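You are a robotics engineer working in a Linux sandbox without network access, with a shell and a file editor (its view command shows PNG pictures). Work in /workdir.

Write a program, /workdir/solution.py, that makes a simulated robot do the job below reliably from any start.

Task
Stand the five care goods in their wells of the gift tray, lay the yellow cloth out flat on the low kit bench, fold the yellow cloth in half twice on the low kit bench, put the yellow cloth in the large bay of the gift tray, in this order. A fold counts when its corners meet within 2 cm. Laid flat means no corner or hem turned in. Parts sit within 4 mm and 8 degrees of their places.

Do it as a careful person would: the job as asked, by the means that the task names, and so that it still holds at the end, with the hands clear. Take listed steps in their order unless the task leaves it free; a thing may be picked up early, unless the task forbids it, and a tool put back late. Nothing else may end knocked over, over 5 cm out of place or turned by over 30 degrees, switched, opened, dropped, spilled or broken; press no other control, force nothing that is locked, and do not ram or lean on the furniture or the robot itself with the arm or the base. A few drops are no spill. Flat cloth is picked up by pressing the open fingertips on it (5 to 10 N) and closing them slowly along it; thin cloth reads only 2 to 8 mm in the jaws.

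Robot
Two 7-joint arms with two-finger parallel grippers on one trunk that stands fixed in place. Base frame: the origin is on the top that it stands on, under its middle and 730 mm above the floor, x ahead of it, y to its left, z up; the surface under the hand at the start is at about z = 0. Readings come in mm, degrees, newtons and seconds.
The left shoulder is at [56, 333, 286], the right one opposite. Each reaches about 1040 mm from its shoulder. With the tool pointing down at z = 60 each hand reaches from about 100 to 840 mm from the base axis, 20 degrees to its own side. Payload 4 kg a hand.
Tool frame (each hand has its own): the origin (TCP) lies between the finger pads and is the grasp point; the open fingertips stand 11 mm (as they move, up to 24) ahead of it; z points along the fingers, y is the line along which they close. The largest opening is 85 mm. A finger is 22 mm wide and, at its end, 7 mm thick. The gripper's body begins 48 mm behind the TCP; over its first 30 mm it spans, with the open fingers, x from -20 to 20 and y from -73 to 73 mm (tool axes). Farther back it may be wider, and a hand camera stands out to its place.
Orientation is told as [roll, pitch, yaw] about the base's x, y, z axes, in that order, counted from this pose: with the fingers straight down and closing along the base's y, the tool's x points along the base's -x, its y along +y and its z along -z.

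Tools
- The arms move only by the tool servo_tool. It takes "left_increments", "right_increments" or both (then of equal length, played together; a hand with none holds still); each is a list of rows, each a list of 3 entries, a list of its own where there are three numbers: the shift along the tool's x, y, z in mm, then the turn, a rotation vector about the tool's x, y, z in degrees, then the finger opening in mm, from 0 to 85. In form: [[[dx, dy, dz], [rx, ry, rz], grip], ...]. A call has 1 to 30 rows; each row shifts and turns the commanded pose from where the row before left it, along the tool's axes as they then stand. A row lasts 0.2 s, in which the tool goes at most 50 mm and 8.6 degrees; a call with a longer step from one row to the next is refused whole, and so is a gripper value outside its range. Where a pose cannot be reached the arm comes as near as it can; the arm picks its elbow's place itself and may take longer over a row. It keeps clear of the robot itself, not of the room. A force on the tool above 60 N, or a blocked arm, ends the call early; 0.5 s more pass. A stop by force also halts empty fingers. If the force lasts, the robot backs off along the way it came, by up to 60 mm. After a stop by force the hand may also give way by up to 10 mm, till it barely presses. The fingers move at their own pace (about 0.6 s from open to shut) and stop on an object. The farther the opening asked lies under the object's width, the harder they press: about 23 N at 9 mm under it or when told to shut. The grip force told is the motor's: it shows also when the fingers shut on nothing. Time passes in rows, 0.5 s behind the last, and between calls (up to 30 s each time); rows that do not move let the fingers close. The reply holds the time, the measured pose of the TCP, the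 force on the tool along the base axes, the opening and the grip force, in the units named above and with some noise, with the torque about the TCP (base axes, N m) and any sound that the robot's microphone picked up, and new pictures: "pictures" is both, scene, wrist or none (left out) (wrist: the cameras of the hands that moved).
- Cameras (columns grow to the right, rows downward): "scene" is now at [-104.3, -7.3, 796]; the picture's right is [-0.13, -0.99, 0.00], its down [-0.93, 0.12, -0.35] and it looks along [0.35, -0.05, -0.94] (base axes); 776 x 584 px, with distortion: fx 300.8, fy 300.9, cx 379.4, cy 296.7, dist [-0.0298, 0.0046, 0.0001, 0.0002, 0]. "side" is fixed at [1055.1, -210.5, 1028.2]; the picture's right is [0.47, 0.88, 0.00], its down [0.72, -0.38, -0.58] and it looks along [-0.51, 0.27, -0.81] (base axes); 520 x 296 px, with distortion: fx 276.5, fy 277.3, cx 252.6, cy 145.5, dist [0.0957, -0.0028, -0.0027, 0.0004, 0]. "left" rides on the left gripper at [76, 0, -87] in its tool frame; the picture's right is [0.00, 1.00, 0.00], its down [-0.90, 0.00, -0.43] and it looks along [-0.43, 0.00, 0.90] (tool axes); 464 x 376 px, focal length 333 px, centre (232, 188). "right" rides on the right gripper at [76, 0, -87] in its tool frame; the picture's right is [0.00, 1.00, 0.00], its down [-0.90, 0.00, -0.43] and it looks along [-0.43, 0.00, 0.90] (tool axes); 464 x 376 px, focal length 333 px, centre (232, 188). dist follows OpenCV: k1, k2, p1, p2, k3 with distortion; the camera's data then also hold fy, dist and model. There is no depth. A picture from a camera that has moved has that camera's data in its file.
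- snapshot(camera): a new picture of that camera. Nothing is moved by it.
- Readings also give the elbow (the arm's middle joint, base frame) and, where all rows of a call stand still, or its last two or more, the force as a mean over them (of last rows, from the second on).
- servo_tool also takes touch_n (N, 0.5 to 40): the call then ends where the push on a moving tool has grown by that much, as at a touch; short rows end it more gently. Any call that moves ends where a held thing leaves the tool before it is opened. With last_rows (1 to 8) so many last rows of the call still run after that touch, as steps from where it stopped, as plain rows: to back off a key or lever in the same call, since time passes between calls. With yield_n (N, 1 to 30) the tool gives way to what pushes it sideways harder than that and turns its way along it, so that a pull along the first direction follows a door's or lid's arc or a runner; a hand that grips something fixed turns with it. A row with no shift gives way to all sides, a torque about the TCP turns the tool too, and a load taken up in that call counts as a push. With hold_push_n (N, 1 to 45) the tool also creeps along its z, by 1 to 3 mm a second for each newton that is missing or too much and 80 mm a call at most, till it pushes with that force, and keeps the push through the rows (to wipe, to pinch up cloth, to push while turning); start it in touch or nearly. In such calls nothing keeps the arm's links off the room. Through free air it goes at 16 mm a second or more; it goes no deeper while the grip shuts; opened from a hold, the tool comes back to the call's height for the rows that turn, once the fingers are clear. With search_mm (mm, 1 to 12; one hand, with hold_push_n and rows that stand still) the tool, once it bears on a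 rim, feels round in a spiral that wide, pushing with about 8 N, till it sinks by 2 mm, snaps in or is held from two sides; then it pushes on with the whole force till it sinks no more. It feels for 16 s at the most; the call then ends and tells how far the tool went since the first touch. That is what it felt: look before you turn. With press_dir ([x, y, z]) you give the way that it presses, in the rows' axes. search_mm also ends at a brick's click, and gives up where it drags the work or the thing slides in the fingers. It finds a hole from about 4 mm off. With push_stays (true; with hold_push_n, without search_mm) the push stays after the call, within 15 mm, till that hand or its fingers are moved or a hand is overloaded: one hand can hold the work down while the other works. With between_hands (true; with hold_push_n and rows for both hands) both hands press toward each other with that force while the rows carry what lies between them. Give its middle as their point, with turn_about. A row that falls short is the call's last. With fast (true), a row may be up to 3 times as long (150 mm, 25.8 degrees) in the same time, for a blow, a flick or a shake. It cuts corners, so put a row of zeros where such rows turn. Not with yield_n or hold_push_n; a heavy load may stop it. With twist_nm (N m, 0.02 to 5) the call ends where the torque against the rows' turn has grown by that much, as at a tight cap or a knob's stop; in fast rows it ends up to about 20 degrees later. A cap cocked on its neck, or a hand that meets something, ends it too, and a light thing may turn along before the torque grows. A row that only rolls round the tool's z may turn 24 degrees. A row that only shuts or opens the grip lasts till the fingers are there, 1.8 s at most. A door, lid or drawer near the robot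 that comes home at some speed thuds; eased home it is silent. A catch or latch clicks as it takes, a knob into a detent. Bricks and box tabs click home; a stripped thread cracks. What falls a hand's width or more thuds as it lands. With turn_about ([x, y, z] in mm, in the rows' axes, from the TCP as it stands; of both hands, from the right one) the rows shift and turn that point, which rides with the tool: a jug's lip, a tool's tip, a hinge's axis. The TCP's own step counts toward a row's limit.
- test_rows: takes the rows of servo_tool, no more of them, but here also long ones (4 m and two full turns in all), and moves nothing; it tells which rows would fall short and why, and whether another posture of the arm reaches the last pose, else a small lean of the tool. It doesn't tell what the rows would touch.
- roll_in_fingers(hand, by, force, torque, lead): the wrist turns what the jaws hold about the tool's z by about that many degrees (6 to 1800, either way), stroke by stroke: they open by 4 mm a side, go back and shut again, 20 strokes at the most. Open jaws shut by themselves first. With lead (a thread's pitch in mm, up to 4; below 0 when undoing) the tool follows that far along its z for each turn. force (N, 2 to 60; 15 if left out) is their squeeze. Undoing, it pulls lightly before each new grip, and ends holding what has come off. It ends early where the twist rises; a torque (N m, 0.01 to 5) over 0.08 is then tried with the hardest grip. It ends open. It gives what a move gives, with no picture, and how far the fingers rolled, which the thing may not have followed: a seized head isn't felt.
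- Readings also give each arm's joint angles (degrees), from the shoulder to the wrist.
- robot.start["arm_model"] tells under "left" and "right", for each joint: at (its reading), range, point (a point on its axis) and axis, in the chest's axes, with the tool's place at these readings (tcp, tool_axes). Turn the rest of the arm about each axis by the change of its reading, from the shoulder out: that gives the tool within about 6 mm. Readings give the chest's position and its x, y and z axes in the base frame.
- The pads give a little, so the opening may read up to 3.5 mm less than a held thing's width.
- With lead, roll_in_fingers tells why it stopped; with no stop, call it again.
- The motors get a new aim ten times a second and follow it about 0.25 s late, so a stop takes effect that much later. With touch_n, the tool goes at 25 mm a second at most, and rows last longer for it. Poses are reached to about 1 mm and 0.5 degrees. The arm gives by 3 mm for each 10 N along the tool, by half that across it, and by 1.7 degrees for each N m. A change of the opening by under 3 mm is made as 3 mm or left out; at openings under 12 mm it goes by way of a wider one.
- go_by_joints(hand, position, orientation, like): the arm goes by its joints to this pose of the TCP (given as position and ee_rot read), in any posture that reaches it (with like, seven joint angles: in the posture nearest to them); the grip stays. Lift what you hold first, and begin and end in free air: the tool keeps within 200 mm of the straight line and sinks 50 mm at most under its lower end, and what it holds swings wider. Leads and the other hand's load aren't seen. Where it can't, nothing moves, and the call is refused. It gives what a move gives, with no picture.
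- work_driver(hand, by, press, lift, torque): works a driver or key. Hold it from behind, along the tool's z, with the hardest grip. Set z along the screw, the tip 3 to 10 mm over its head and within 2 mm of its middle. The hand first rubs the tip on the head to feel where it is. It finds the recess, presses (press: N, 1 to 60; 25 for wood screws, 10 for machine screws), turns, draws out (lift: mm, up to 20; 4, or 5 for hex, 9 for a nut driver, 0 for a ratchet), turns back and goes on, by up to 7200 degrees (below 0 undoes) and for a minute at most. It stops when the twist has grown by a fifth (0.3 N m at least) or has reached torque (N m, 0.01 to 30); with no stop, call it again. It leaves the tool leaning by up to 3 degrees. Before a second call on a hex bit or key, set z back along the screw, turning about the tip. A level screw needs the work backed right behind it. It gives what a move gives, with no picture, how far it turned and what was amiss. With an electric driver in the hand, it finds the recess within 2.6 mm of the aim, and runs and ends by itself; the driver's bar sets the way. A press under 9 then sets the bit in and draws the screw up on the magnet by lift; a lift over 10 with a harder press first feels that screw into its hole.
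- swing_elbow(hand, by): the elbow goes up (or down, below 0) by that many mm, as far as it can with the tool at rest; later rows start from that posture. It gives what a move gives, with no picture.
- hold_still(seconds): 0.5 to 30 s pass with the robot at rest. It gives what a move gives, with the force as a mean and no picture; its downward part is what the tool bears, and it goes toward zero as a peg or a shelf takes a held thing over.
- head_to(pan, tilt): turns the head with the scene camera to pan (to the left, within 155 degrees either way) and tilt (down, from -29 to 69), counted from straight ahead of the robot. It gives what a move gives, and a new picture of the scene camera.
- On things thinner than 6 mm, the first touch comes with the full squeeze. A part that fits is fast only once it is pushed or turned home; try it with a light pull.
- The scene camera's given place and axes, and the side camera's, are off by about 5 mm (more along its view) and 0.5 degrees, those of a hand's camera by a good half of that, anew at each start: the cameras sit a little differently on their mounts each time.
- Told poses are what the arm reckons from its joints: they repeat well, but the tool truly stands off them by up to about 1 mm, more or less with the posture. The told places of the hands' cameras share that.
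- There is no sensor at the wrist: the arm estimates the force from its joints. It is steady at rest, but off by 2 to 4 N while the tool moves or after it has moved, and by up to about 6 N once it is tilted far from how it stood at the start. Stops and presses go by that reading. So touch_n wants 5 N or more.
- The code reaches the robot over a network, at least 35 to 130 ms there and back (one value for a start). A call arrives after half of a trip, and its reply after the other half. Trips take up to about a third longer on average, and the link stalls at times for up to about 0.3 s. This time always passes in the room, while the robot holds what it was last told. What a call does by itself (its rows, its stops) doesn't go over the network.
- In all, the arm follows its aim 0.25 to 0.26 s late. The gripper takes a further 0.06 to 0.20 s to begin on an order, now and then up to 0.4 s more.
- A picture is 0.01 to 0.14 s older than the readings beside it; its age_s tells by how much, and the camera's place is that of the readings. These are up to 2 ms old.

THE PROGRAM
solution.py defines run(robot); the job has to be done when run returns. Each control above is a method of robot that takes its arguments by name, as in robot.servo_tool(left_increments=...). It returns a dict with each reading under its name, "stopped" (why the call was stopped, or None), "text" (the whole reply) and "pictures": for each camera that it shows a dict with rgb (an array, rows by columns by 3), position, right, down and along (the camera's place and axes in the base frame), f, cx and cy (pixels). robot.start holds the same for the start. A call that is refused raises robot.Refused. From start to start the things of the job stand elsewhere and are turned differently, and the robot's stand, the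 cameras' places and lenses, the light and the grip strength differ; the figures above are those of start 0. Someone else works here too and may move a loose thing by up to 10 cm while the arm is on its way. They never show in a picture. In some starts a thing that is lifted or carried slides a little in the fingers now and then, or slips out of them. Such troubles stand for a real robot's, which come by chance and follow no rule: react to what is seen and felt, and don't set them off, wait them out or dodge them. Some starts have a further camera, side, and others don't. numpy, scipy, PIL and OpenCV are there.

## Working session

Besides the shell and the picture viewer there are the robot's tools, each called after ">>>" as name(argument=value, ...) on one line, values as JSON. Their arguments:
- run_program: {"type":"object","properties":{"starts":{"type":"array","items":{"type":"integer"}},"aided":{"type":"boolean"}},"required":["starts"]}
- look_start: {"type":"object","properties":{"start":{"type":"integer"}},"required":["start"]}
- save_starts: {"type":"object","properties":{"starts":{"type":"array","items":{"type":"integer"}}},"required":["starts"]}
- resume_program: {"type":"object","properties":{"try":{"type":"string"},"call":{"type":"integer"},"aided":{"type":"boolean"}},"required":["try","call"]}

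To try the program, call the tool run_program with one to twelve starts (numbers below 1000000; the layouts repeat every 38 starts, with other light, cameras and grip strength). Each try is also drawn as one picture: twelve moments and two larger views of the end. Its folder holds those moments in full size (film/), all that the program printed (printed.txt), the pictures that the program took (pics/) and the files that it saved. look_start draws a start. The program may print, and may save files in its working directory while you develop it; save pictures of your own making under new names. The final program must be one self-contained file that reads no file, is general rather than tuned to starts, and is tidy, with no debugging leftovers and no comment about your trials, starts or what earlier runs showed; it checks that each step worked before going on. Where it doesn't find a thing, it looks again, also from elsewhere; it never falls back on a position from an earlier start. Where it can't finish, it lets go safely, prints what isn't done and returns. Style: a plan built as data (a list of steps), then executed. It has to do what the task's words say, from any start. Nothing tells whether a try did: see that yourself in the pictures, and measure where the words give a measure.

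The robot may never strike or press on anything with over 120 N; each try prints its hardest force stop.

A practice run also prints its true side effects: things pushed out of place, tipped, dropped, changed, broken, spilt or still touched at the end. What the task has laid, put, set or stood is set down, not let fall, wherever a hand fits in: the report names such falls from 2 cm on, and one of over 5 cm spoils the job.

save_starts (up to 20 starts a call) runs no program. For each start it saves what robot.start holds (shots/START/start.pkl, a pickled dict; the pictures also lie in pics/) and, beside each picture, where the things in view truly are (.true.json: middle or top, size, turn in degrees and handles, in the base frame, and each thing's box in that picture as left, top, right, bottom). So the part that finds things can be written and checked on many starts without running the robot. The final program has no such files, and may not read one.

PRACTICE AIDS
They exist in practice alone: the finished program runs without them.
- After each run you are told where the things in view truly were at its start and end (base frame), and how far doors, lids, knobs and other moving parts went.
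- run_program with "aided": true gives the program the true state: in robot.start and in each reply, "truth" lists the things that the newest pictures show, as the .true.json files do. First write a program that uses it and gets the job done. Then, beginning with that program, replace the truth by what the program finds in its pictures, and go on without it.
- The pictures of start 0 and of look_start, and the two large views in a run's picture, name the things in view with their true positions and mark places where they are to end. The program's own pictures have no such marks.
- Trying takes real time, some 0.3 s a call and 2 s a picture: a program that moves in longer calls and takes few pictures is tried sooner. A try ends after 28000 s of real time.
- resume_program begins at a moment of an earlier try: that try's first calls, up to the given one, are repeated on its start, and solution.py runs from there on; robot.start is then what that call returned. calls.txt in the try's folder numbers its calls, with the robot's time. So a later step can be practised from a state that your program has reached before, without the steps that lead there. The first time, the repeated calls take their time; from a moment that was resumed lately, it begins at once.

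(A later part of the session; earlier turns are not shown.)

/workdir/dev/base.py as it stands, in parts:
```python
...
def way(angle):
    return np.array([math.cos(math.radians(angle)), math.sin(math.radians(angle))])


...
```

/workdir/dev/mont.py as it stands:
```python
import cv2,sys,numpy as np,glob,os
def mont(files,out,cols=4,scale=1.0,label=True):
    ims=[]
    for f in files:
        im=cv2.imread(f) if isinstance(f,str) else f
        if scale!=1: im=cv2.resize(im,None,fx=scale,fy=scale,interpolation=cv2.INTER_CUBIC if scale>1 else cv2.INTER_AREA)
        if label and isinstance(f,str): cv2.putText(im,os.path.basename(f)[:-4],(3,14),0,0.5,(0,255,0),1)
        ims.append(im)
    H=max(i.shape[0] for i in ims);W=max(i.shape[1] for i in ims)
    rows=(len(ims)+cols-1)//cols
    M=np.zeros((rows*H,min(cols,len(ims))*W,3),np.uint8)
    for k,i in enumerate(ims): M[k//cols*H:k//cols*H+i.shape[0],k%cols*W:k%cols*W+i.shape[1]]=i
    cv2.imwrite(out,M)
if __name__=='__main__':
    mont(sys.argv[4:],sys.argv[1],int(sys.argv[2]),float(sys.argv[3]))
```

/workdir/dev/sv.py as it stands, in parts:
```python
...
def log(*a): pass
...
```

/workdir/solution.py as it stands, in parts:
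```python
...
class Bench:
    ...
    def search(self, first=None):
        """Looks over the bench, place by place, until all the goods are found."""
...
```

>>> run_program(starts=[2,25,10,36,4,11,12,37,8,7,27,35], aided=true)

```text
start 2: the program ran to its end; ended at 554 s after 173 calls; force stops 0; side effects: none; picture: runs/023_start2/film.png
truly, at the start (base frame, mm): tin of table wax middle [483.0, 614.0, 22.0], turned -59.0 degrees; small oil bottle middle [509.0, 549.0, 51.0], turned 44.0 degrees; turned wax dauber middle [425.0, 481.0, 36.0], turned -36.0 degrees; blue filler stick middle [556.0, 608.0, 24.0], turned 62.0 degrees; red rubbing block middle [387.0, 658.0, 24.0], turned 146.0 degrees; yellow cloth middle [676.0, 375.0, 17.0], its own corners [[721.0, 432.0, 1.0], [618.0, 408.0, 1.0], [652.0, 315.0, 61.0], [770.0, 367.0, 2.0]], 29% lying open; low kit bench top [304.0, 92.0, 0.0], turned -135.0 degrees; large bay of the gift tray top [297.0, 396.0, 6.0], turned -135.0 degrees; care goods board middle [409.0, 581.0, 10.0], turned -137.0 degrees; gift tray middle [322.0, 371.0, 13.0], turned -135.0 degrees
truly, at the end (base frame, mm): tin of table wax middle [483.0, 614.0, 22.0], turned -59.0 degrees; small oil bottle middle [509.0, 549.0, 51.0], turned 44.0 degrees; turned wax dauber middle [425.0, 481.0, 36.0], turned -36.0 degrees; blue filler stick middle [556.0, 608.0, 24.0], turned 62.0 degrees; red rubbing block middle [387.0, 658.0, 24.0], turned 146.0 degrees; yellow cloth middle [419.0, -22.0, 3.0], its own corners [[359.0, 54.0, 2.0], [344.0, 43.0, 2.0], [347.0, 43.0, 1.0], [354.0, 47.0, 1.0]], 27% lying open; low kit bench top [304.0, 92.0, 0.0], turned -135.0 degrees; large bay of the gift tray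 top [297.0, 396.0, 6.0], turned -135.0 degrees; rough oak board middle [42.0, -651.0, 61.0], turned 45.0 degrees; maple banding strip middle [488.0, -7.0, -201.0], turned -45.0 degrees; banding parts board middle [361.0, -134.0, -214.0], turned -135.0 degrees; walnut banding strip middle [537.0, 42.0, -201.0], turned -45.0 degrees; oak pressure bar middle [424.0, -198.0, -205.0], turned -135.0 degrees; gift tray middle [322.0, 371.0, 13.0], turned -135.0 degrees; cork pad middle [587.0, 92.0, -201.0], turned -45.0 degrees
3 [True, 11, 19]

start 25: the program ran to its end; ended at 342 s after 118 calls; force stops 0; side effects: none; picture: runs/023_start25/film.png
truly, at the start (base frame, mm): tin of table wax middle [475.0, 505.0, 22.0], turned -94.0 degrees; small oil bottle middle [468.0, 621.0, 51.0], turned 78.0 degrees; turned wax dauber middle [343.0, 611.0, 36.0], turned -62.0 degrees; blue filler stick middle [390.0, 477.0, 20.0], turned -80.0 degrees; red rubbing block middle [391.0, 687.0, 20.0], turned 81.0 degrees; yellow cloth middle [647.0, 441.0, 18.0], its own corners [[737.0, 504.0, 4.0], [605.0, 481.0, 1.0], [588.0, 437.0, 26.0], [730.0, 386.0, 5.0]], 23% lying open; low kit bench top [304.0, 92.0, 0.0], turned -135.0 degrees; large bay of the gift tray top [297.0, 396.0, 6.0], turned -135.0 degrees; care goods board middle [445.0, 576.0, 10.0], turned -139.0 degrees; gift tray middle [322.0, 371.0, 13.0], turned -135.0 degrees
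truly, at the end (base frame, mm): tin of table wax middle [475.0, 505.0, 22.0], turned -94.0 degrees; small oil bottle middle [468.0, 621.0, 51.0], turned 78.0 degrees; turned wax dauber middle [343.0, 611.0, 36.0], turned -62.0 degrees; blue filler stick middle [390.0, 477.0, 20.0], turned -80.0 degrees; red rubbing block middle [391.0, 687.0, 20.0], turned 81.0 degrees; yellow cloth middle [281.0, 383.0, 18.0], its own corners [[263.0, 489.0, 7.0], [382.0, 370.0, 8.0], [279.0, 501.0, 7.0], [260.0, 496.0, 8.0]], 26% lying open; low kit bench top [304.0, 92.0, 0.0], turned -135.0 degrees; large bay of the gift tray top [297.0, 396.0, 6.0], turned -135.0 degrees; gift tray middle [322.0, 371.0, 13.0], turned -135.0 degrees; care goods board middle [445.0, 576.0, 10.0], turned -139.0 degrees; rough oak board middle [42.0, -651.0, 61.0], turned 45.0 degrees
4 [True, 4, 23, 175]

start 10: the program ran to its end; ended at 448 s after 150 calls; force stops 0; side effects: none; picture: runs/023_start10/film.png
truly, at the start (base frame, mm): tin of table wax middle [388.0, 523.0, 22.0], turned -107.0 degrees; small oil bottle middle [473.0, 559.0, 51.0], turned 70.0 degrees; turned wax dauber middle [526.0, 635.0, 27.0], turned 84.0 degrees; blue filler stick middle [567.0, 558.0, 24.0], turned -78.0 degrees; red rubbing block middle [407.0, 676.0, 24.0], turned -87.0 degrees; yellow cloth middle [671.0, 370.0, 20.0], its own corners [[718.0, 443.0, 1.0], [608.0, 413.0, 1.0], [611.0, 292.0, 1.0], [757.0, 363.0, 3.0]], 26% lying open; low kit bench top [304.0, 92.0, 0.0], turned -135.0 degrees; large bay of the gift tray top [297.0, 396.0, 6.0], turned -135.0 degrees; care goods board middle [435.0, 583.0, 10.0], turned -135.0 degrees; gift tray middle [322.0,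 371.0, 13.0], turned -135.0 degrees
truly, at the end (base frame, mm): tin of table wax middle [388.0, 523.0, 22.0], turned -107.0 degrees; small oil bottle middle [473.0, 559.0, 51.0], turned 70.0 degrees; turned wax dauber middle [526.0, 635.0, 27.0], turned 84.0 degrees; blue filler stick middle [567.0, 558.0, 24.0], turned -78.0 degrees; red rubbing block middle [407.0, 676.0, 24.0], turned -87.0 degrees; yellow cloth middle [268.0, 387.0, 17.0], its own corners [[278.0, 492.0, 7.0], [277.0, 488.0, 7.0], [267.0, 508.0, 11.0], [333.0, 361.0, 7.0]], 23% lying open; low kit bench top [304.0, 92.0, 0.0], turned -135.0 degrees; large bay of the gift tray top [297.0, 396.0, 6.0], turned -135.0 degrees; gift tray middle [322.0, 371.0, 13.0], turned -135.0 degrees; care goods board middle [435.0, 583.0, 10.0], turned -135.0 degrees; rough oak board middle [42.0, -651.0, 61.0], turned 45.0 degrees
4 [True, 5, 24, 161]

start 36: the program ran to its end; ended at 348 s after 119 calls; force stops 0; side effects: none; picture: runs/023_start36/film.png
truly, at the start (base frame, mm): tin of table wax middle [478.0, 473.0, 22.0], turned -58.0 degrees; small oil bottle middle [530.0, 584.0, 51.0], turned 105.0 degrees; turned wax dauber middle [476.0, 742.0, 14.0], turned -47.0 degrees; blue filler stick middle [411.0, 620.0, 33.0], turned 8.0 degrees; red rubbing block middle [501.0, 658.0, 20.0], turned -28.0 degrees; yellow cloth middle [676.0, 370.0, 16.0], its own corners [[749.0, 432.0, 15.0], [631.0, 427.0, 1.0], [630.0, 357.0, 42.0], [788.0, 354.0, 5.0]], 26% lying open; low kit bench top [304.0, 92.0, 0.0], turned -135.0 degrees; large bay of the gift tray top [297.0, 396.0, 6.0], turned -135.0 degrees; care goods board middle [443.0, 567.0, 10.0], turned -133.0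 degrees; gift tray middle [322.0, 371.0, 13.0], turned -135.0 degrees
truly, at the end (base frame, mm): tin of table wax middle [478.0, 473.0, 22.0], turned -58.0 degrees; small oil bottle middle [530.0, 584.0, 51.0], turned 105.0 degrees; turned wax dauber middle [476.0, 742.0, 14.0], turned -47.0 degrees; blue filler stick middle [411.0, 620.0, 33.0], turned 8.0 degrees; red rubbing block middle [501.0, 658.0, 20.0], turned -28.0 degrees; yellow cloth middle [305.0, 375.0, 18.0], its own corners [[296.0, 486.0, 7.0], [304.0, 489.0, 7.0], [301.0, 493.0, 9.0], [220.0, 288.0, 1.0]], 27% lying open; low kit bench top [304.0, 92.0, 0.0], turned -135.0 degrees; large bay of the gift tray top [297.0, 396.0, 6.0], turned -135.0 degrees; gift tray middle [322.0, 371.0, 13.0], turned -135.0 degrees; care goods board middle [443.0, 567.0, 10.0], turned -133.0 degrees; rough oak board middle [42.0, -651.0, 61.0], turned 45.0 degrees
4 [True, 8, 28, 221]

start 4: the program ran to its end; ended at 371 s after 124 calls; force stops 0; side effects: none; picture: runs/023_start4/film.png
truly, at the start (base frame, mm): tin of table wax middle [521.0, 518.0, 22.0], turned -85.0 degrees; small oil bottle middle [634.0, 542.0, 17.0], turned 55.0 degrees; turned wax dauber middle [427.0, 557.0, 36.0], turned 104.0 degrees; blue filler stick middle [534.0, 602.0, 33.0], turned -49.0 degrees; red rubbing block middle [369.0, 680.0, 15.0], turned 131.0 degrees; yellow cloth middle [648.0, 393.0, 16.0], its own corners [[703.0, 460.0, 4.0], [588.0, 440.0, 1.0], [579.0, 315.0, 14.0], [731.0, 379.0, 2.0]], 28% lying open; low kit bench top [304.0, 92.0, 0.0], turned -135.0 degrees; large bay of the gift tray top [297.0, 396.0, 6.0], turned -135.0 degrees; care goods board middle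 [471.0, 591.0, 10.0], turned -125.0 degrees; gift tray middle [322.0, 371.0, 13.0], turned -135.0 degrees
truly, at the end (base frame, mm): tin of table wax middle [521.0, 518.0, 22.0], turned -85.0 degrees; small oil bottle middle [634.0, 542.0, 17.0], turned 55.0 degrees; turned wax dauber middle [427.0, 557.0, 36.0], turned 104.0 degrees; blue filler stick middle [534.0, 602.0, 33.0], turned -49.0 degrees; red rubbing block middle [369.0, 680.0, 15.0], turned 131.0 degrees; yellow cloth middle [312.0, 406.0, 10.0], its own corners [[308.0, 503.0, 15.0], [314.0, 487.0, 7.0], [298.0, 503.0, 7.0], [311.0, 507.0, 7.0]], 26% lying open; low kit bench top [304.0, 92.0, 0.0], turned -135.0 degrees; large bay of the gift tray top [297.0, 396.0, 6.0], turned -135.0 degrees; gift tray middle [322.0, 371.0, 13.0], turned -135.0 degrees; care goods board middle [471.0, 591.0, 10.0], turned -125.0 degrees; rough oak board middle [42.0, -651.0, 61.0], turned 45.0 degrees
4 [True, 5, 17, 23]

start 11: the program ran to its end; ended at 384 s after 125 calls; force stops 0; side effects: none; picture: runs/023_start11/film.png
truly, at the start (base frame, mm): tin of table wax middle [544.0, 602.0, 21.0], turned -76.0 degrees; small oil bottle middle [286.0, 589.0, 42.0], turned 44.0 degrees; turned wax dauber middle [494.0, 670.0, 27.0], turned 132.0 degrees; blue filler stick middle [433.0, 541.0, 33.0], turned 154.0 degrees; red rubbing block middle [438.0, 695.0, 24.0], turned 125.0 degrees; yellow cloth middle [626.0, 427.0, 18.0], its own corners [[660.0, 501.0, 1.0], [552.0, 463.0, 1.0], [587.0, 336.0, 2.0], [724.0, 420.0, 3.0]], 28% lying open; low kit bench top [304.0, 92.0, 0.0], turned -135.0 degrees; large bay of the gift tray top [297.0, 396.0, 6.0], turned -135.0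 degrees; gift tray middle [322.0, 371.0, 13.0], turned -135.0 degrees; care goods board middle [435.0, 583.0, 10.0], turned -135.0 degrees
truly, at the end (base frame, mm): tin of table wax middle [544.0, 602.0, 21.0], turned -76.0 degrees; small oil bottle middle [286.0, 589.0, 42.0], turned 44.0 degrees; turned wax dauber middle [494.0, 670.0, 27.0], turned 132.0 degrees; blue filler stick middle [433.0, 541.0, 33.0], turned 154.0 degrees; red rubbing block middle [438.0, 695.0, 24.0], turned 125.0 degrees; yellow cloth middle [303.0, 401.0, 12.0], its own corners [[306.0, 506.0, 7.0], [292.0, 501.0, 9.0], [291.0, 490.0, 8.0], [309.0, 492.0, 7.0]], 26% lying open; low kit bench top [304.0, 92.0, 0.0], turned -135.0 degrees; large bay of the gift tray top [297.0, 396.0, 6.0], turned -135.0 degrees; gift tray middle [322.0, 371.0, 13.0], turned -135.0 degrees; care goods board middle [435.0, 583.0, 10.0], turned -135.0 degrees; rough oak board middle [42.0, -651.0, 61.0], turned 45.0 degrees
4 [True, 11, 27, 22]

start 12: the program ran to its end; ended at 307 s after 105 calls; force stops 0; side effects: none; picture: runs/023_start12/film.png
truly, at the start (base frame, mm): tin of table wax middle [432.0, 716.0, 19.0], turned -56.0 degrees; small oil bottle middle [610.0, 517.0, 17.0], turned 52.0 degrees; turned wax dauber middle [476.0, 548.0, 36.0], turned 41.0 degrees; blue filler stick middle [361.0, 605.0, 33.0], turned -56.0 degrees; red rubbing block middle [487.0, 647.0, 24.0], turned 53.0 degrees; yellow cloth middle [653.0, 378.0, 21.0], its own corners [[686.0, 463.0, 1.0], [594.0, 410.0, 1.0], [607.0, 312.0, 4.0], [775.0, 390.0, 4.0]], 28% lying open; low kit bench top [304.0, 92.0, 0.0], turned -135.0 degrees; large bay of the gift tray top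 [297.0, 396.0, 6.0], turned -135.0 degrees; care goods board middle [437.0, 580.0, 10.0], turned -131.0 degrees; gift tray middle [322.0, 371.0, 13.0], turned -135.0 degrees
truly, at the end (base frame, mm): tin of table wax middle [432.0, 716.0, 19.0], turned -56.0 degrees; small oil bottle middle [610.0, 517.0, 17.0], turned 52.0 degrees; turned wax dauber middle [476.0, 548.0, 36.0], turned 41.0 degrees; blue filler stick middle [361.0, 605.0, 33.0], turned -56.0 degrees; red rubbing block middle [487.0, 647.0, 24.0], turned 53.0 degrees; yellow cloth middle [310.0, 384.0, 17.0], its own corners [[320.0, 493.0, 7.0], [319.0, 499.0, 7.0], [315.0, 504.0, 7.0], [278.0, 387.0, 7.0]], 24% lying open; low kit bench top [304.0, 92.0, 0.0], turned -135.0 degrees; large bay of the gift tray top [297.0, 396.0, 6.0], turned -135.0 degrees; gift tray middle [322.0, 371.0, 13.0], turned -135.0 degrees; care goods board middle [437.0, 580.0, 10.0], turned -131.0 degrees; rough oak board middle [42.0, -651.0, 61.0], turned 45.0 degrees
4 [True, 8, 29, 123]

start 37: the program ran to its end; ended at 775 s after 232 calls; force stops 0; side effects: none; picture: runs/023_start37/film.png
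truly, at the start (base frame, mm): tin of table wax middle [432.0, 492.0, 22.0], turned -139.0 degrees; small oil bottle middle [456.0, 593.0, 51.0], turned 39.0 degrees; turned wax dauber middle [362.0, 642.0, 36.0], turned 179.0 degrees; blue filler stick middle [508.0, 659.0, 24.0], turned 13.0 degrees; red rubbing block middle [526.0, 506.0, 21.0], turned -96.0 degrees; yellow cloth middle [644.0, 404.0, 15.0], its own corners [[708.0, 464.0, 4.0], [596.0, 466.0, 1.0], [607.0, 391.0, 37.0], [762.0, 391.0, 4.0]], 28% lying open; low kit bench top [304.0, 92.0, 0.0], turned -135.0 degrees; large bay of the gift tray top [297.0, 396.0, 6.0], turned -135.0 degrees; care goods board middle [426.0, 572.0, 10.0], turned -139.0 degrees; gift tray middle [322.0, 371.0, 13.0], turned -135.0 degrees
truly, at the end (base frame, mm): tin of table wax middle [432.0, 492.0, 22.0], turned -139.0 degrees; small oil bottle middle [456.0, 593.0, 51.0], turned 39.0 degrees; turned wax dauber middle [362.0, 642.0, 36.0], turned 179.0 degrees; blue filler stick middle [508.0, 659.0, 24.0], turned 13.0 degrees; red rubbing block middle [526.0, 506.0, 21.0], turned -96.0 degrees; yellow cloth middle [413.0, -39.0, 10.0], its own corners [[361.0, -96.0, 6.0], [609.0, -44.0, 1.0], [349.0, -64.0, 1.0], [231.0, -30.0, 1.0]], 46% lying open; low kit bench top [304.0, 92.0, 0.0], turned -135.0 degrees; large bay of the gift tray top [297.0, 396.0, 6.0], turned -135.0 degrees; rough oak board middle [42.0, -651.0, 61.0], turned 45.0 degrees; oak pressure bar middle [424.0, -198.0, -205.0], turned -135.0 degrees; banding parts board middle [361.0, -134.0, -214.0], turned -135.0 degrees
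0 [True, 7, 26, False]

start 8: the program ran to its end; ended at 342 s after 117 calls; force stops 0; side effects: none; picture: runs/023_start8/film.png
truly, at the start (base frame, mm): tin of table wax middle [482.0, 532.0, 22.0], turned -146.0 degrees; small oil bottle middle [382.0, 530.0, 51.0], turned 75.0 degrees; turned wax dauber middle [368.0, 645.0, 36.0], turned -80.0 degrees; blue filler stick middle [575.0, 571.0, 8.0], turned 46.0 degrees; red rubbing block middle [468.0, 694.0, 21.0], turned -79.0 degrees; yellow cloth middle [688.0, 380.0, 17.0], its own corners [[747.0, 449.0, 1.0], [637.0, 427.0, 1.0], [683.0, 343.0, 40.0], [764.0, 339.0, 1.0]], 29% lying open; low kit bench top [304.0, 92.0, 0.0], turned -135.0 degrees; large bay of the gift tray top [297.0, 396.0, 6.0], turned -135.0 degrees; care goods board middle [429.0, 594.0, 10.0], turned -132.0 degrees; gift tray middle [322.0, 371.0, 13.0], turned -135.0 degrees
truly, at the end (base frame, mm): tin of table wax middle [482.0, 532.0, 22.0], turned -146.0 degrees; small oil bottle middle [382.0, 530.0, 51.0], turned 75.0 degrees; turned wax dauber middle [368.0, 645.0, 36.0], turned -80.0 degrees; blue filler stick middle [575.0, 571.0, 8.0], turned 46.0 degrees; red rubbing block middle [468.0, 694.0, 21.0], turned -79.0 degrees; yellow cloth middle [295.0, 395.0, 19.0], its own corners [[295.0, 485.0, 7.0], [310.0, 491.0, 7.0], [311.0, 494.0, 7.0], [264.0, 427.0, 7.0]], 24% lying open; low kit bench top [304.0, 92.0, 0.0], turned -135.0 degrees; large bay of the gift tray top [297.0, 396.0, 6.0], turned -135.0 degrees; gift tray middle [322.0, 371.0, 13.0], turned -135.0 degrees; care goods board middle [429.0, 594.0, 10.0], turned -132.0 degrees; rough oak board middle [42.0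, -651.0, 61.0], turned 45.0 degrees
4 [True, 23, 30, 82]

start 7: the program ran to its end; ended at 355 s after 124 calls; force stops 0; side effects: none; picture: runs/023_start7/film.png
truly, at the start (base frame, mm): tin of table wax middle [357.0, 659.0, 20.0], turned 68.0 degrees; small oil bottle middle [588.0, 504.0, 17.0], turned -141.0 degrees; turned wax dauber middle [374.0, 563.0, 36.0], turned -74.0 degrees; blue filler stick middle [428.0, 607.0, 33.0], turned -12.0 degrees; red rubbing block middle [403.0, 728.0, 13.0], turned -44.0 degrees; yellow cloth middle [640.0, 371.0, 17.0], its own corners [[696.0, 443.0, 1.0], [586.0, 406.0, 1.0], [573.0, 276.0, 1.0], [741.0, 364.0, 2.0]], 30% lying open; low kit bench top [304.0, 92.0, 0.0], turned -135.0 degrees; large bay of the gift tray top [297.0, 396.0, 6.0], turned -135.0 degrees; care goods board middle [436.0, 585.0, 10.0], turned -141.0 degrees; gift tray middle [322.0, 371.0, 13.0], turned -135.0 degrees
truly, at the end (base frame, mm): tin of table wax middle [357.0, 659.0, 20.0], turned 68.0 degrees; small oil bottle middle [588.0, 504.0, 17.0], turned -141.0 degrees; turned wax dauber middle [374.0, 563.0, 36.0], turned -74.0 degrees; blue filler stick middle [428.0, 607.0, 33.0], turned -12.0 degrees; red rubbing block middle [403.0, 728.0, 13.0], turned -44.0 degrees; yellow cloth middle [292.0, 402.0, 9.0], its own corners [[276.0, 503.0, 7.0], [269.0, 499.0, 12.0], [271.0, 493.0, 7.0], [277.0, 497.0, 7.0]], 27% lying open; low kit bench top [304.0, 92.0, 0.0], turned -135.0 degrees; large bay of the gift tray top [297.0, 396.0, 6.0], turned -135.0 degrees; gift tray middle [322.0, 371.0, 13.0], turned -135.0 degrees; care goods board middle [436.0, 585.0, 10.0], turned -141.0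 degrees; rough oak board middle [42.0, -651.0, 61.0], turned 45.0 degrees
4 [True, 9, 23, 11]

start 27: the program ran to its end; ended at 340 s after 118 calls; force stops 0; side effects: none; picture: runs/023_start27/film.png
truly, at the start (base frame, mm): tin of table wax middle [529.0, 521.0, 22.0], turned -87.0 degrees; small oil bottle middle [528.0, 631.0, 51.0], turned -2.0 degrees; turned wax dauber middle [417.0, 602.0, 36.0], turned -83.0 degrees; blue filler stick middle [435.0, 446.0, 24.0], turned 33.0 degrees; red rubbing block middle [339.0, 589.0, 22.0], turned -144.0 degrees; yellow cloth middle [635.0, 387.0, 16.0], its own corners [[717.0, 461.0, 2.0], [594.0, 429.0, 1.0], [609.0, 365.0, 39.0], [749.0, 369.0, 4.0]], 32% lying open; low kit bench top [304.0, 92.0, 0.0], turned -135.0 degrees; large bay of the gift tray top [297.0, 396.0, 6.0], turned -135.0 degrees; care goods board middle [467.0, 579.0, 10.0], turned -127.0 degrees; gift tray middle [322.0, 371.0, 13.0], turned -135.0 degrees
truly, at the end (base frame, mm): tin of table wax middle [529.0, 521.0, 22.0], turned -87.0 degrees; small oil bottle middle [528.0, 631.0, 51.0], turned -2.0 degrees; turned wax dauber middle [417.0, 602.0, 36.0], turned -83.0 degrees; blue filler stick middle [435.0, 446.0, 24.0], turned 33.0 degrees; red rubbing block middle [339.0, 589.0, 22.0], turned -144.0 degrees; yellow cloth middle [284.0, 383.0, 18.0], its own corners [[300.0, 492.0, 7.0], [373.0, 340.0, 12.0], [288.0, 506.0, 8.0], [278.0, 497.0, 7.0]], 26% lying open; low kit bench top [304.0, 92.0, 0.0], turned -135.0 degrees; large bay of the gift tray top [297.0, 396.0, 6.0], turned -135.0 degrees; gift tray middle [322.0, 371.0, 13.0], turned -135.0 degrees; care goods board middle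 [467.0, 579.0, 10.0], turned -127.0 degrees; rough oak board middle [42.0, -651.0, 61.0], turned 45.0 degrees
4 [True, 4, 23, 187]

start 35: the program ran to its end; ended at 900 s after 277 calls; force stops 0; side effects: none; picture: runs/023_start35/film.png
truly, at the start (base frame, mm): tin of table wax middle [504.0, 497.0, 20.0], turned -22.0 degrees; small oil bottle middle [588.0, 510.0, 17.0], turned -134.0 degrees; turned wax dauber middle [332.0, 615.0, 36.0], turned -170.0 degrees; blue filler stick middle [381.0, 545.0, 33.0], turned 162.0 degrees; red rubbing block middle [441.0, 637.0, 24.0], turned 50.0 degrees; yellow cloth middle [638.0, 370.0, 15.0], its own corners [[694.0, 451.0, 1.0], [581.0, 419.0, 1.0], [620.0, 323.0, 37.0], [731.0, 340.0, 2.0]], 32% lying open; low kit bench top [304.0, 92.0, 0.0], turned -135.0 degrees; large bay of the gift tray top [297.0, 396.0, 6.0], turned -135.0 degrees; care goods board middle [439.0, 588.0, 10.0], turned -131.0 degrees; gift tray middle [322.0, 371.0, 13.0], turned -135.0 degrees
truly, at the end (base frame, mm): tin of table wax middle [504.0, 497.0, 20.0], turned -22.0 degrees; small oil bottle middle [588.0, 510.0, 17.0], turned -134.0 degrees; turned wax dauber middle [332.0, 615.0, 36.0], turned -170.0 degrees; blue filler stick middle [381.0, 545.0, 33.0], turned 162.0 degrees; red rubbing block middle [441.0, 637.0, 24.0], turned 50.0 degrees; yellow cloth middle [468.0, -56.0, 10.0], its own corners [[366.0, -78.0, 16.0], [549.0, -33.0, 1.0], [608.0, -46.0, 4.0], [422.0, 35.0, 13.0]], 40% lying open; low kit bench top [304.0, 92.0, 0.0], turned -135.0 degrees; large bay of the gift tray top [297.0, 396.0, 6.0], turned -135.0 degrees; care goods board middle [439.0, 588.0, 10.0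], turned -131.0 degrees; gift tray middle [322.0, 371.0, 13.0], turned -135.0 degrees
0 [False, False]
```

```bash
cd /workdir; cat > dev/t28.py <<'E'
# fold-2 / transfer summary from logs, in the frame of the fold
import sys,re,ast,glob,numpy as np
from sv import way,heading
def C(l): return np.array(ast.literal_eval(re.search(r'\[\[.*?\]\]',l.replace(' ','')).group(0)),float)
def sp(c,n=3): return int(round(np.linalg.norm(c[:,None,:n]-c[:,:n],axis=-1).max()))
f=lambda a:'/'.join(str(int(round(x))) for x in a)
for run in [r for n in sys.argv[2:] for r in sorted(glob.glob(f'/workdir/runs/{n}_start*'))]:
    T=open(run+'/log.txt').read(); V=(re.findall(r'^V (.*)',T,re.M) or [''])[0].replace(' ','').replace("'",'')
    for m in re.finditer(r'STEP fold_once True',T):
        c1=C([l for l in T[:m.start()].split('\n') if l.startswith('SHEET')][-1].split('(')[1])
        A,_,B=T[m.end():].partition('STEP fold_again'); B=B.split('STEP')[0]
        try:
            pick,ang,fw=map(float,re.findall(r"  plan \[.*\] (\S+) (\S+) (\S+)",A)[0]); H=C(re.findall(r'HOLD 1 (.*)',A)[0])
            s={l.split()[1]:l for l in A.split('\n') if l.startswith('>')}; c2=C([l for l in A.split('\n') if l.startswith('SHEET')][-1].split('(')[1])
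        except Exception: continue
        out=np.sign((H[0]-H[1])@way(pick)); fr=(c1[:,:2]-H.mean(0))@way(pick+fw)
        o=sorted(range(4),key=lambda k:(fr[k]<0,(-1 if fr[k]>0 else 1)*c1[k,2]))  # bottom to top after the fold
        u,v=-way(ang+fw),out*way(ang); a=c2[o,:2]@u; b=c2[o,:2]@v; l1=np.abs(fr[o]); b1=(c1[o,:2]-H.mean(0))@way(pick)*out
        if '2' in sys.argv[1]: print(run.split('/')[-1][1:].replace('_start','.'),V.split(')')[0][1:],'f1 len',f(l1-147),'lat',f(b1-b1.max()),'w',s['up'].split(']] ')[1][4:].replace(' ','') if 'up' in s else '','hang',f(C(s['up'])[o,2].min()-C(s['up'])[o,2]) if 'up' in s else '','end len',f(a-a.max()),'lat',f(b-b.max()),'=',sp(c2))
        if '3' in sys.argv[1] and '> shut' in B:
            print(run.split('/')[-1][1:].replace('_start','.'),V.split(')')[1][1:],sp(c2),*[f"{l.split()[1]} {sp(C(l))}({sp(C(l),2)})"+(l.split()[-1] if l.split()[1] in('shut','up') else '') for l in B.split('\n') if l.startswith('>')])
E
cd dev; python3 t28.py 2 022 023; python3 t28.py 3 023;  for s in 2 25 10 36 4 11 12 37 8 7 27 35; do echo -n "$s: "; awk '/^SHEET/{printf "%s ",$2} /  try/{printf "%s ",substr($2,1,2)} /MISSED/{printf "MISS "} /PARK|STRAI/{printf "%s ",$1} /plan stretch/{printf "st "} /^STEP/{printf "| "} END{print ""}' ../runs/023_start$s/log.txt; done
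```

```text
22.0 14,50,9,4 f1 len -3/1/-3/2 lat -2/-2/-9/0 w [3.6,3.2] hang -12/0/-3/-4 end len -16/-1/-1/0 lat 0/-2/-9/-1 = 18
22.1 14,36,9,4 f1 len -1/3/-4/0 lat -7/-8/-1/0 w [2.1,2.3] hang -38/-2/0/-36 end len -42/-4/0/-34 lat -2/-55/-64/0 = 76
22.14 14,50,9,4 f1 len 1/6/-7/3 lat -1/-7/-6/0 w [3.6,2.1] hang -17/0/-2/-4 end len -21/0/-3/-5 lat 0/-18/-13/-4 = 28
22.17 30,50,9,8 f1 len 1/2/-1/3 lat -1/-1/-3/0 w [3.7,2.4] hang -1/0/-1/-16 end len -9/-5/0/-8 lat -5/-6/-16/0 = 18
22.20 30,50,9,8 f1 len 0/2/3/0 lat 0/0/-1/-4 w [3.5,3.5] hang -11/0/-3/0 end len -13/-4/0/0 lat -36/-44/0/-4 = 44
22.22 14,36,9,4 f1 len 1/1/3/-1 lat 0/-2/-5/-3 w [2.0,2.3] hang -37/-2/0/-42 end len -49/-42/0/-41 lat 0/-97/-81/-12 = 97
22.30 6,50,14,3 f1 len -2/2/0/0 lat -3/-3/0/-2 w [3.7,2.2] hang -12/-2/-7/0 end len -13/-1/-5/0 lat -8/-10/0/-5 = 13
22.5 14,36,9,4 f1 len 2/1/1/-4 lat 0/-2/-2/0 w [2.0,2.4] hang -42/-5/0/-46 end len -52/-7/0/-46 lat 0/-95/-122/-6 = 133
22.6 6,50,14,3 f1 len 3/1/3/-3 lat 0/-2/-3/-3 w [4.3,2.5] hang -1/0/-2/-11 end len -9/-1/0/-5 lat -8/-10/0/-2 = 12
22.9 14,50,9,4 f1 len 4/-4/4/-2 lat 0/-4/-2/0 w [4.4,2.9] hang -6/-3/0/-13 end len -9/-3/0/-10 lat -3/-13/-4/0 = 15
23.10 12,62,9,4 f1 len -4/0/-1/1 lat 0/-3/0/-1 w [3.2,6.5] hang -18/0/-10/-12 end len -20/0/-8/-9 lat -3/-16/0/-1 = 24
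23.11 6,62,14,3 f1 len 6/3/1/-2 lat 0/-11/-5/-3 w [2.3,2.3] hang -15/-4/0/-16 end len -21/-7/0/-15 lat 0/-23/-16/-2 = 27
23.12 12,62,9,4 f1 len -4/2/-3/2 lat 0/-2/-9/-4 w [11.5,5.5] hang -24/0/-20/-18 end len -25/0/-20/-16 lat -3/-18/-5/0 = 29
23.2 6,50,14,3 f1 len -2/0/2/-1 lat -2/-6/0/-1 w [3.7,4.1] hang -7/0/-18/-2 end len -10/-3/-15/0 lat -7/-11/0/-11 = 19
23.25 6,62,14,3 f1 len -2/2/1/1 lat -8/-8/-2/0 w [3.3,3.0] hang -18/0/-1/-13 end len -22/-1/0/-9 lat -5/-14/-11/0 = 23
23.27 12,62,9,4 f1 len -2/2/0/1 lat -4/-4/0/-1 w [2.8,2.4] hang -18/0/-13/-3 end len -20/0/-8/-2 lat -2/-13/0/-7 = 23
23.36 10,74,12,4 f1 len -2/2/-5/1 lat 0/-3/-8/-3 w [3.2,2.4] hang -18/0/-18/-17 end len -24/0/-15/-14 lat 0/-14/-8/-1 = 28
23.37 10,74,12,4 f1 len 0/2/-4/1 lat 0/-3/-10/-5 w [3.1,5.7] hang -18/0/-18/-18 end len -24/0/-16/-16 lat 0/-11/-13/-5 = 26
23.4 6,50,14,3 f1 len -2/1/0/0 lat -2/-4/0/-2 w [2.4,2.4] hang -14/0/-6/-2 end len -17/0/-3/-1 lat -2/-4/-1/0 = 17
23.7 6,62,14,3 f1 len 3/-1/4/-4 lat 0/-6/-7/-3 w [2.8,2.4] hang -11/-11/0/-17 end len -18/-15/0/-14 lat 0/-7/-14/-4 = 23
23.8 6,50,14,3 f1 len -12/0/-4/2 lat -4/-5/-7/0 w [4.4,2.9] hang -19/0/-2/-3 end len -27/-1/0/0 lat -14/-7/-9/0 = 30
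23.10 15,58,12 24 shut 15(14)[3.6] z40 37(15) up 244(66)[3.2] laid 139(138) free 152(152) spread 161(161) pat 161(161)
23.11 15,58,12 27 shut 14(14)[3.6] z40 15(14) up 14(14)[3.6] laid 14(11) free 18(15) pat 21(21) spread 22(22)
23.12 22,72,8 29 shut 10(3)[3.7] z40 47(9) up 207(41)[3.7] laid 114(113) free 119(119) spread 122(122) pat 123(123)
23.25 18,64,8 23 shut 24(14)[3.7] z40 58(23) up 228(58)[3.7] laid 162(160) free 163(163) pat 168(168) spread 175(175)
23.27 18,64,8 23 shut 18(11)[2.4] z40 54(23) up 207(37)[2.4] laid 176(175) free 179(179) spread 187(186) pat 187(186)
23.36 22,72,8 28 shut 20(11)[3.5] z40 53(19) up 225(44)[3.2] laid 212(212) free 211(210) spread 221(221) pat 221(220)
23.4 18,64,8 17 shut 36(6)[5.3] z40 47(17) up 49(36)[2.9] laid 48(21) free 32(28) pat 25(25) spread 23(23)
23.7 22,72,8 23 shut 26(7)[3.2] z40 27(8) up 27(17)[3.2] laid 27(8) free 19(7) pat 11(11) spread 11(11)
23.8 15,58,12 30 shut 40(34)[3.2] z40 42(25) up 33(29)[3.2] laid 88(82) free 81(80) pat 78(78) spread 82(82)
2: STRAIGHTEN 25 dr 31 ha dr 36 dr 37 sh 39 dr 33 ha 57 ha 76 ha STRAIGHTEN 92 st 96 | 49 | 25 | 
25: STRAIGHTEN 19 dr 52 ha 95 st 98 | 49 | 25 | STRAIGHTEN 24 | 
10: STRAIGHTEN 22 dr 30 dr 43 ha ha 82 ha 92 sm 95 st 96 | 49 | 24 | 20 | 
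36: STRAIGHTEN 22 dr 60 ha 94 st 98 | 49 | 24 | STRAIGHTEN 25 | 
4: 24 dr 63 ha dr 46 ha 93 st 97 | 49 | 24 | STRAIGHTEN 24 | 
11: STRAIGHTEN 25 dr 32 dr 56 ha 95 st 98 | 49 | 25 | STRAIGHTEN 24 | 
12: STRAIGHTEN 25 dr 89 sm 95 st 97 | 49 | 24 | 22 | 
37: 24 dr 79 ha 94 st 97 | 49 | 25 | 25 ha dr 25 ha sh 34 dr 35 sh 35 dr 30 ha sh sh sh ha sh sh 19 dr 18 sh 37 dr 38 sh | 
8: STRAIGHTEN 26 dr 55 dr 69 ha ha 97 | 48 | 24 | STRAIGHTEN 21 | 
7: 26 dr 42 ha 92 st 95 st 96 | STRAIGHTEN 49 | 25 | 24 | 
27: STRAIGHTEN 28 dr 86 ha 95 st 98 | 49 | 25 | STRAIGHTEN 23 | 
35: 29 dr 68 ha 93 sm 96 sm 95 sm 96 sm 92 ha 95 sh 32 dr 29 sh | 35 dr 34 sh sh 27 dr 22 sh 29 dr 29 sh 38 dr 42 dr 37 sh 30 dr | 
```

```bash
cd /workdir; ls dev; wc -l dev/*.py | tail -70
```

```text
a.png
b.png
base.py
base0.py
cloth.py
cloth_019.py
cloth_old.py
cols.pkl
data.py
dbg.py
ed.py
find.py
goods.py
hv.py
last.sh
mk.sh
mock.py
mont.py
poses.pkl
rv.py
sheet.py
sheet_old.py
st.sh
starts.py
sv.py
t1.py
t10.py
t11.py
t12.py
t13.py
t14.py
t15.py
t16.py
t17.py
t18.py
t19.py
t2.py
t20.py
t21.py
t22.py
t23.py
t24.py
t25.py
t26.py
t27.py
t28.py
t3.py
t4.py
t5.py
t6.py
t7.py
t8.py
t9.py
tips.pkl
truth.py
vis.py
x1.py
x2.py
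x3.py
x4.py
x5.py
x6.py
x7.py
x8.py
xlib.py
xs.py
   188 dev/base.py
    72 dev/base0.py
   461 dev/cloth.py
   387 dev/cloth_019.py
   247 dev/cloth_old.py
    17 dev/data.py
    40 dev/dbg.py
     4 dev/ed.py
   149 dev/find.py
   403 dev/goods.py
    14 dev/hv.py
    30 dev/mock.py
    15 dev/mont.py
    14 dev/rv.py
   136 dev/sheet.py
   108 dev/sheet_old.py
     4 dev/starts.py
    39 dev/sv.py
    31 dev/t1.py
    16 dev/t10.py
    30 dev/t11.py
    15 dev/t12.py
     9 dev/t13.py
    13 dev/t14.py
    10 dev/t15.py
    18 dev/t16.py
     7 dev/t17.py
    29 dev/t18.py
    10 dev/t19.py
    12 dev/t2.py
    15 dev/t20.py
    13 dev/t21.py
    10 dev/t22.py
    10 dev/t23.py
    16 dev/t24.py
     8 dev/t25.py
     9 dev/t26.py
    13 dev/t27.py
    21 dev/t28.py
    46 dev/t3.py
    11 dev/t4.py
     8 dev/t5.py
    13 dev/t6.py
    34 dev/t7.py
     9 dev/t8.py
    25 dev/t9.py
     7 dev/truth.py
   380 dev/vis.py
    33 dev/x1.py
    13 dev/x2.py
    22 dev/x3.py
     4 dev/x4.py
     5 dev/x5.py
    83 dev/x6.py
    15 dev/x7.py
    23 dev/x8.py
    66 dev/xlib.py
    34 dev/xs.py
  3474 total
```

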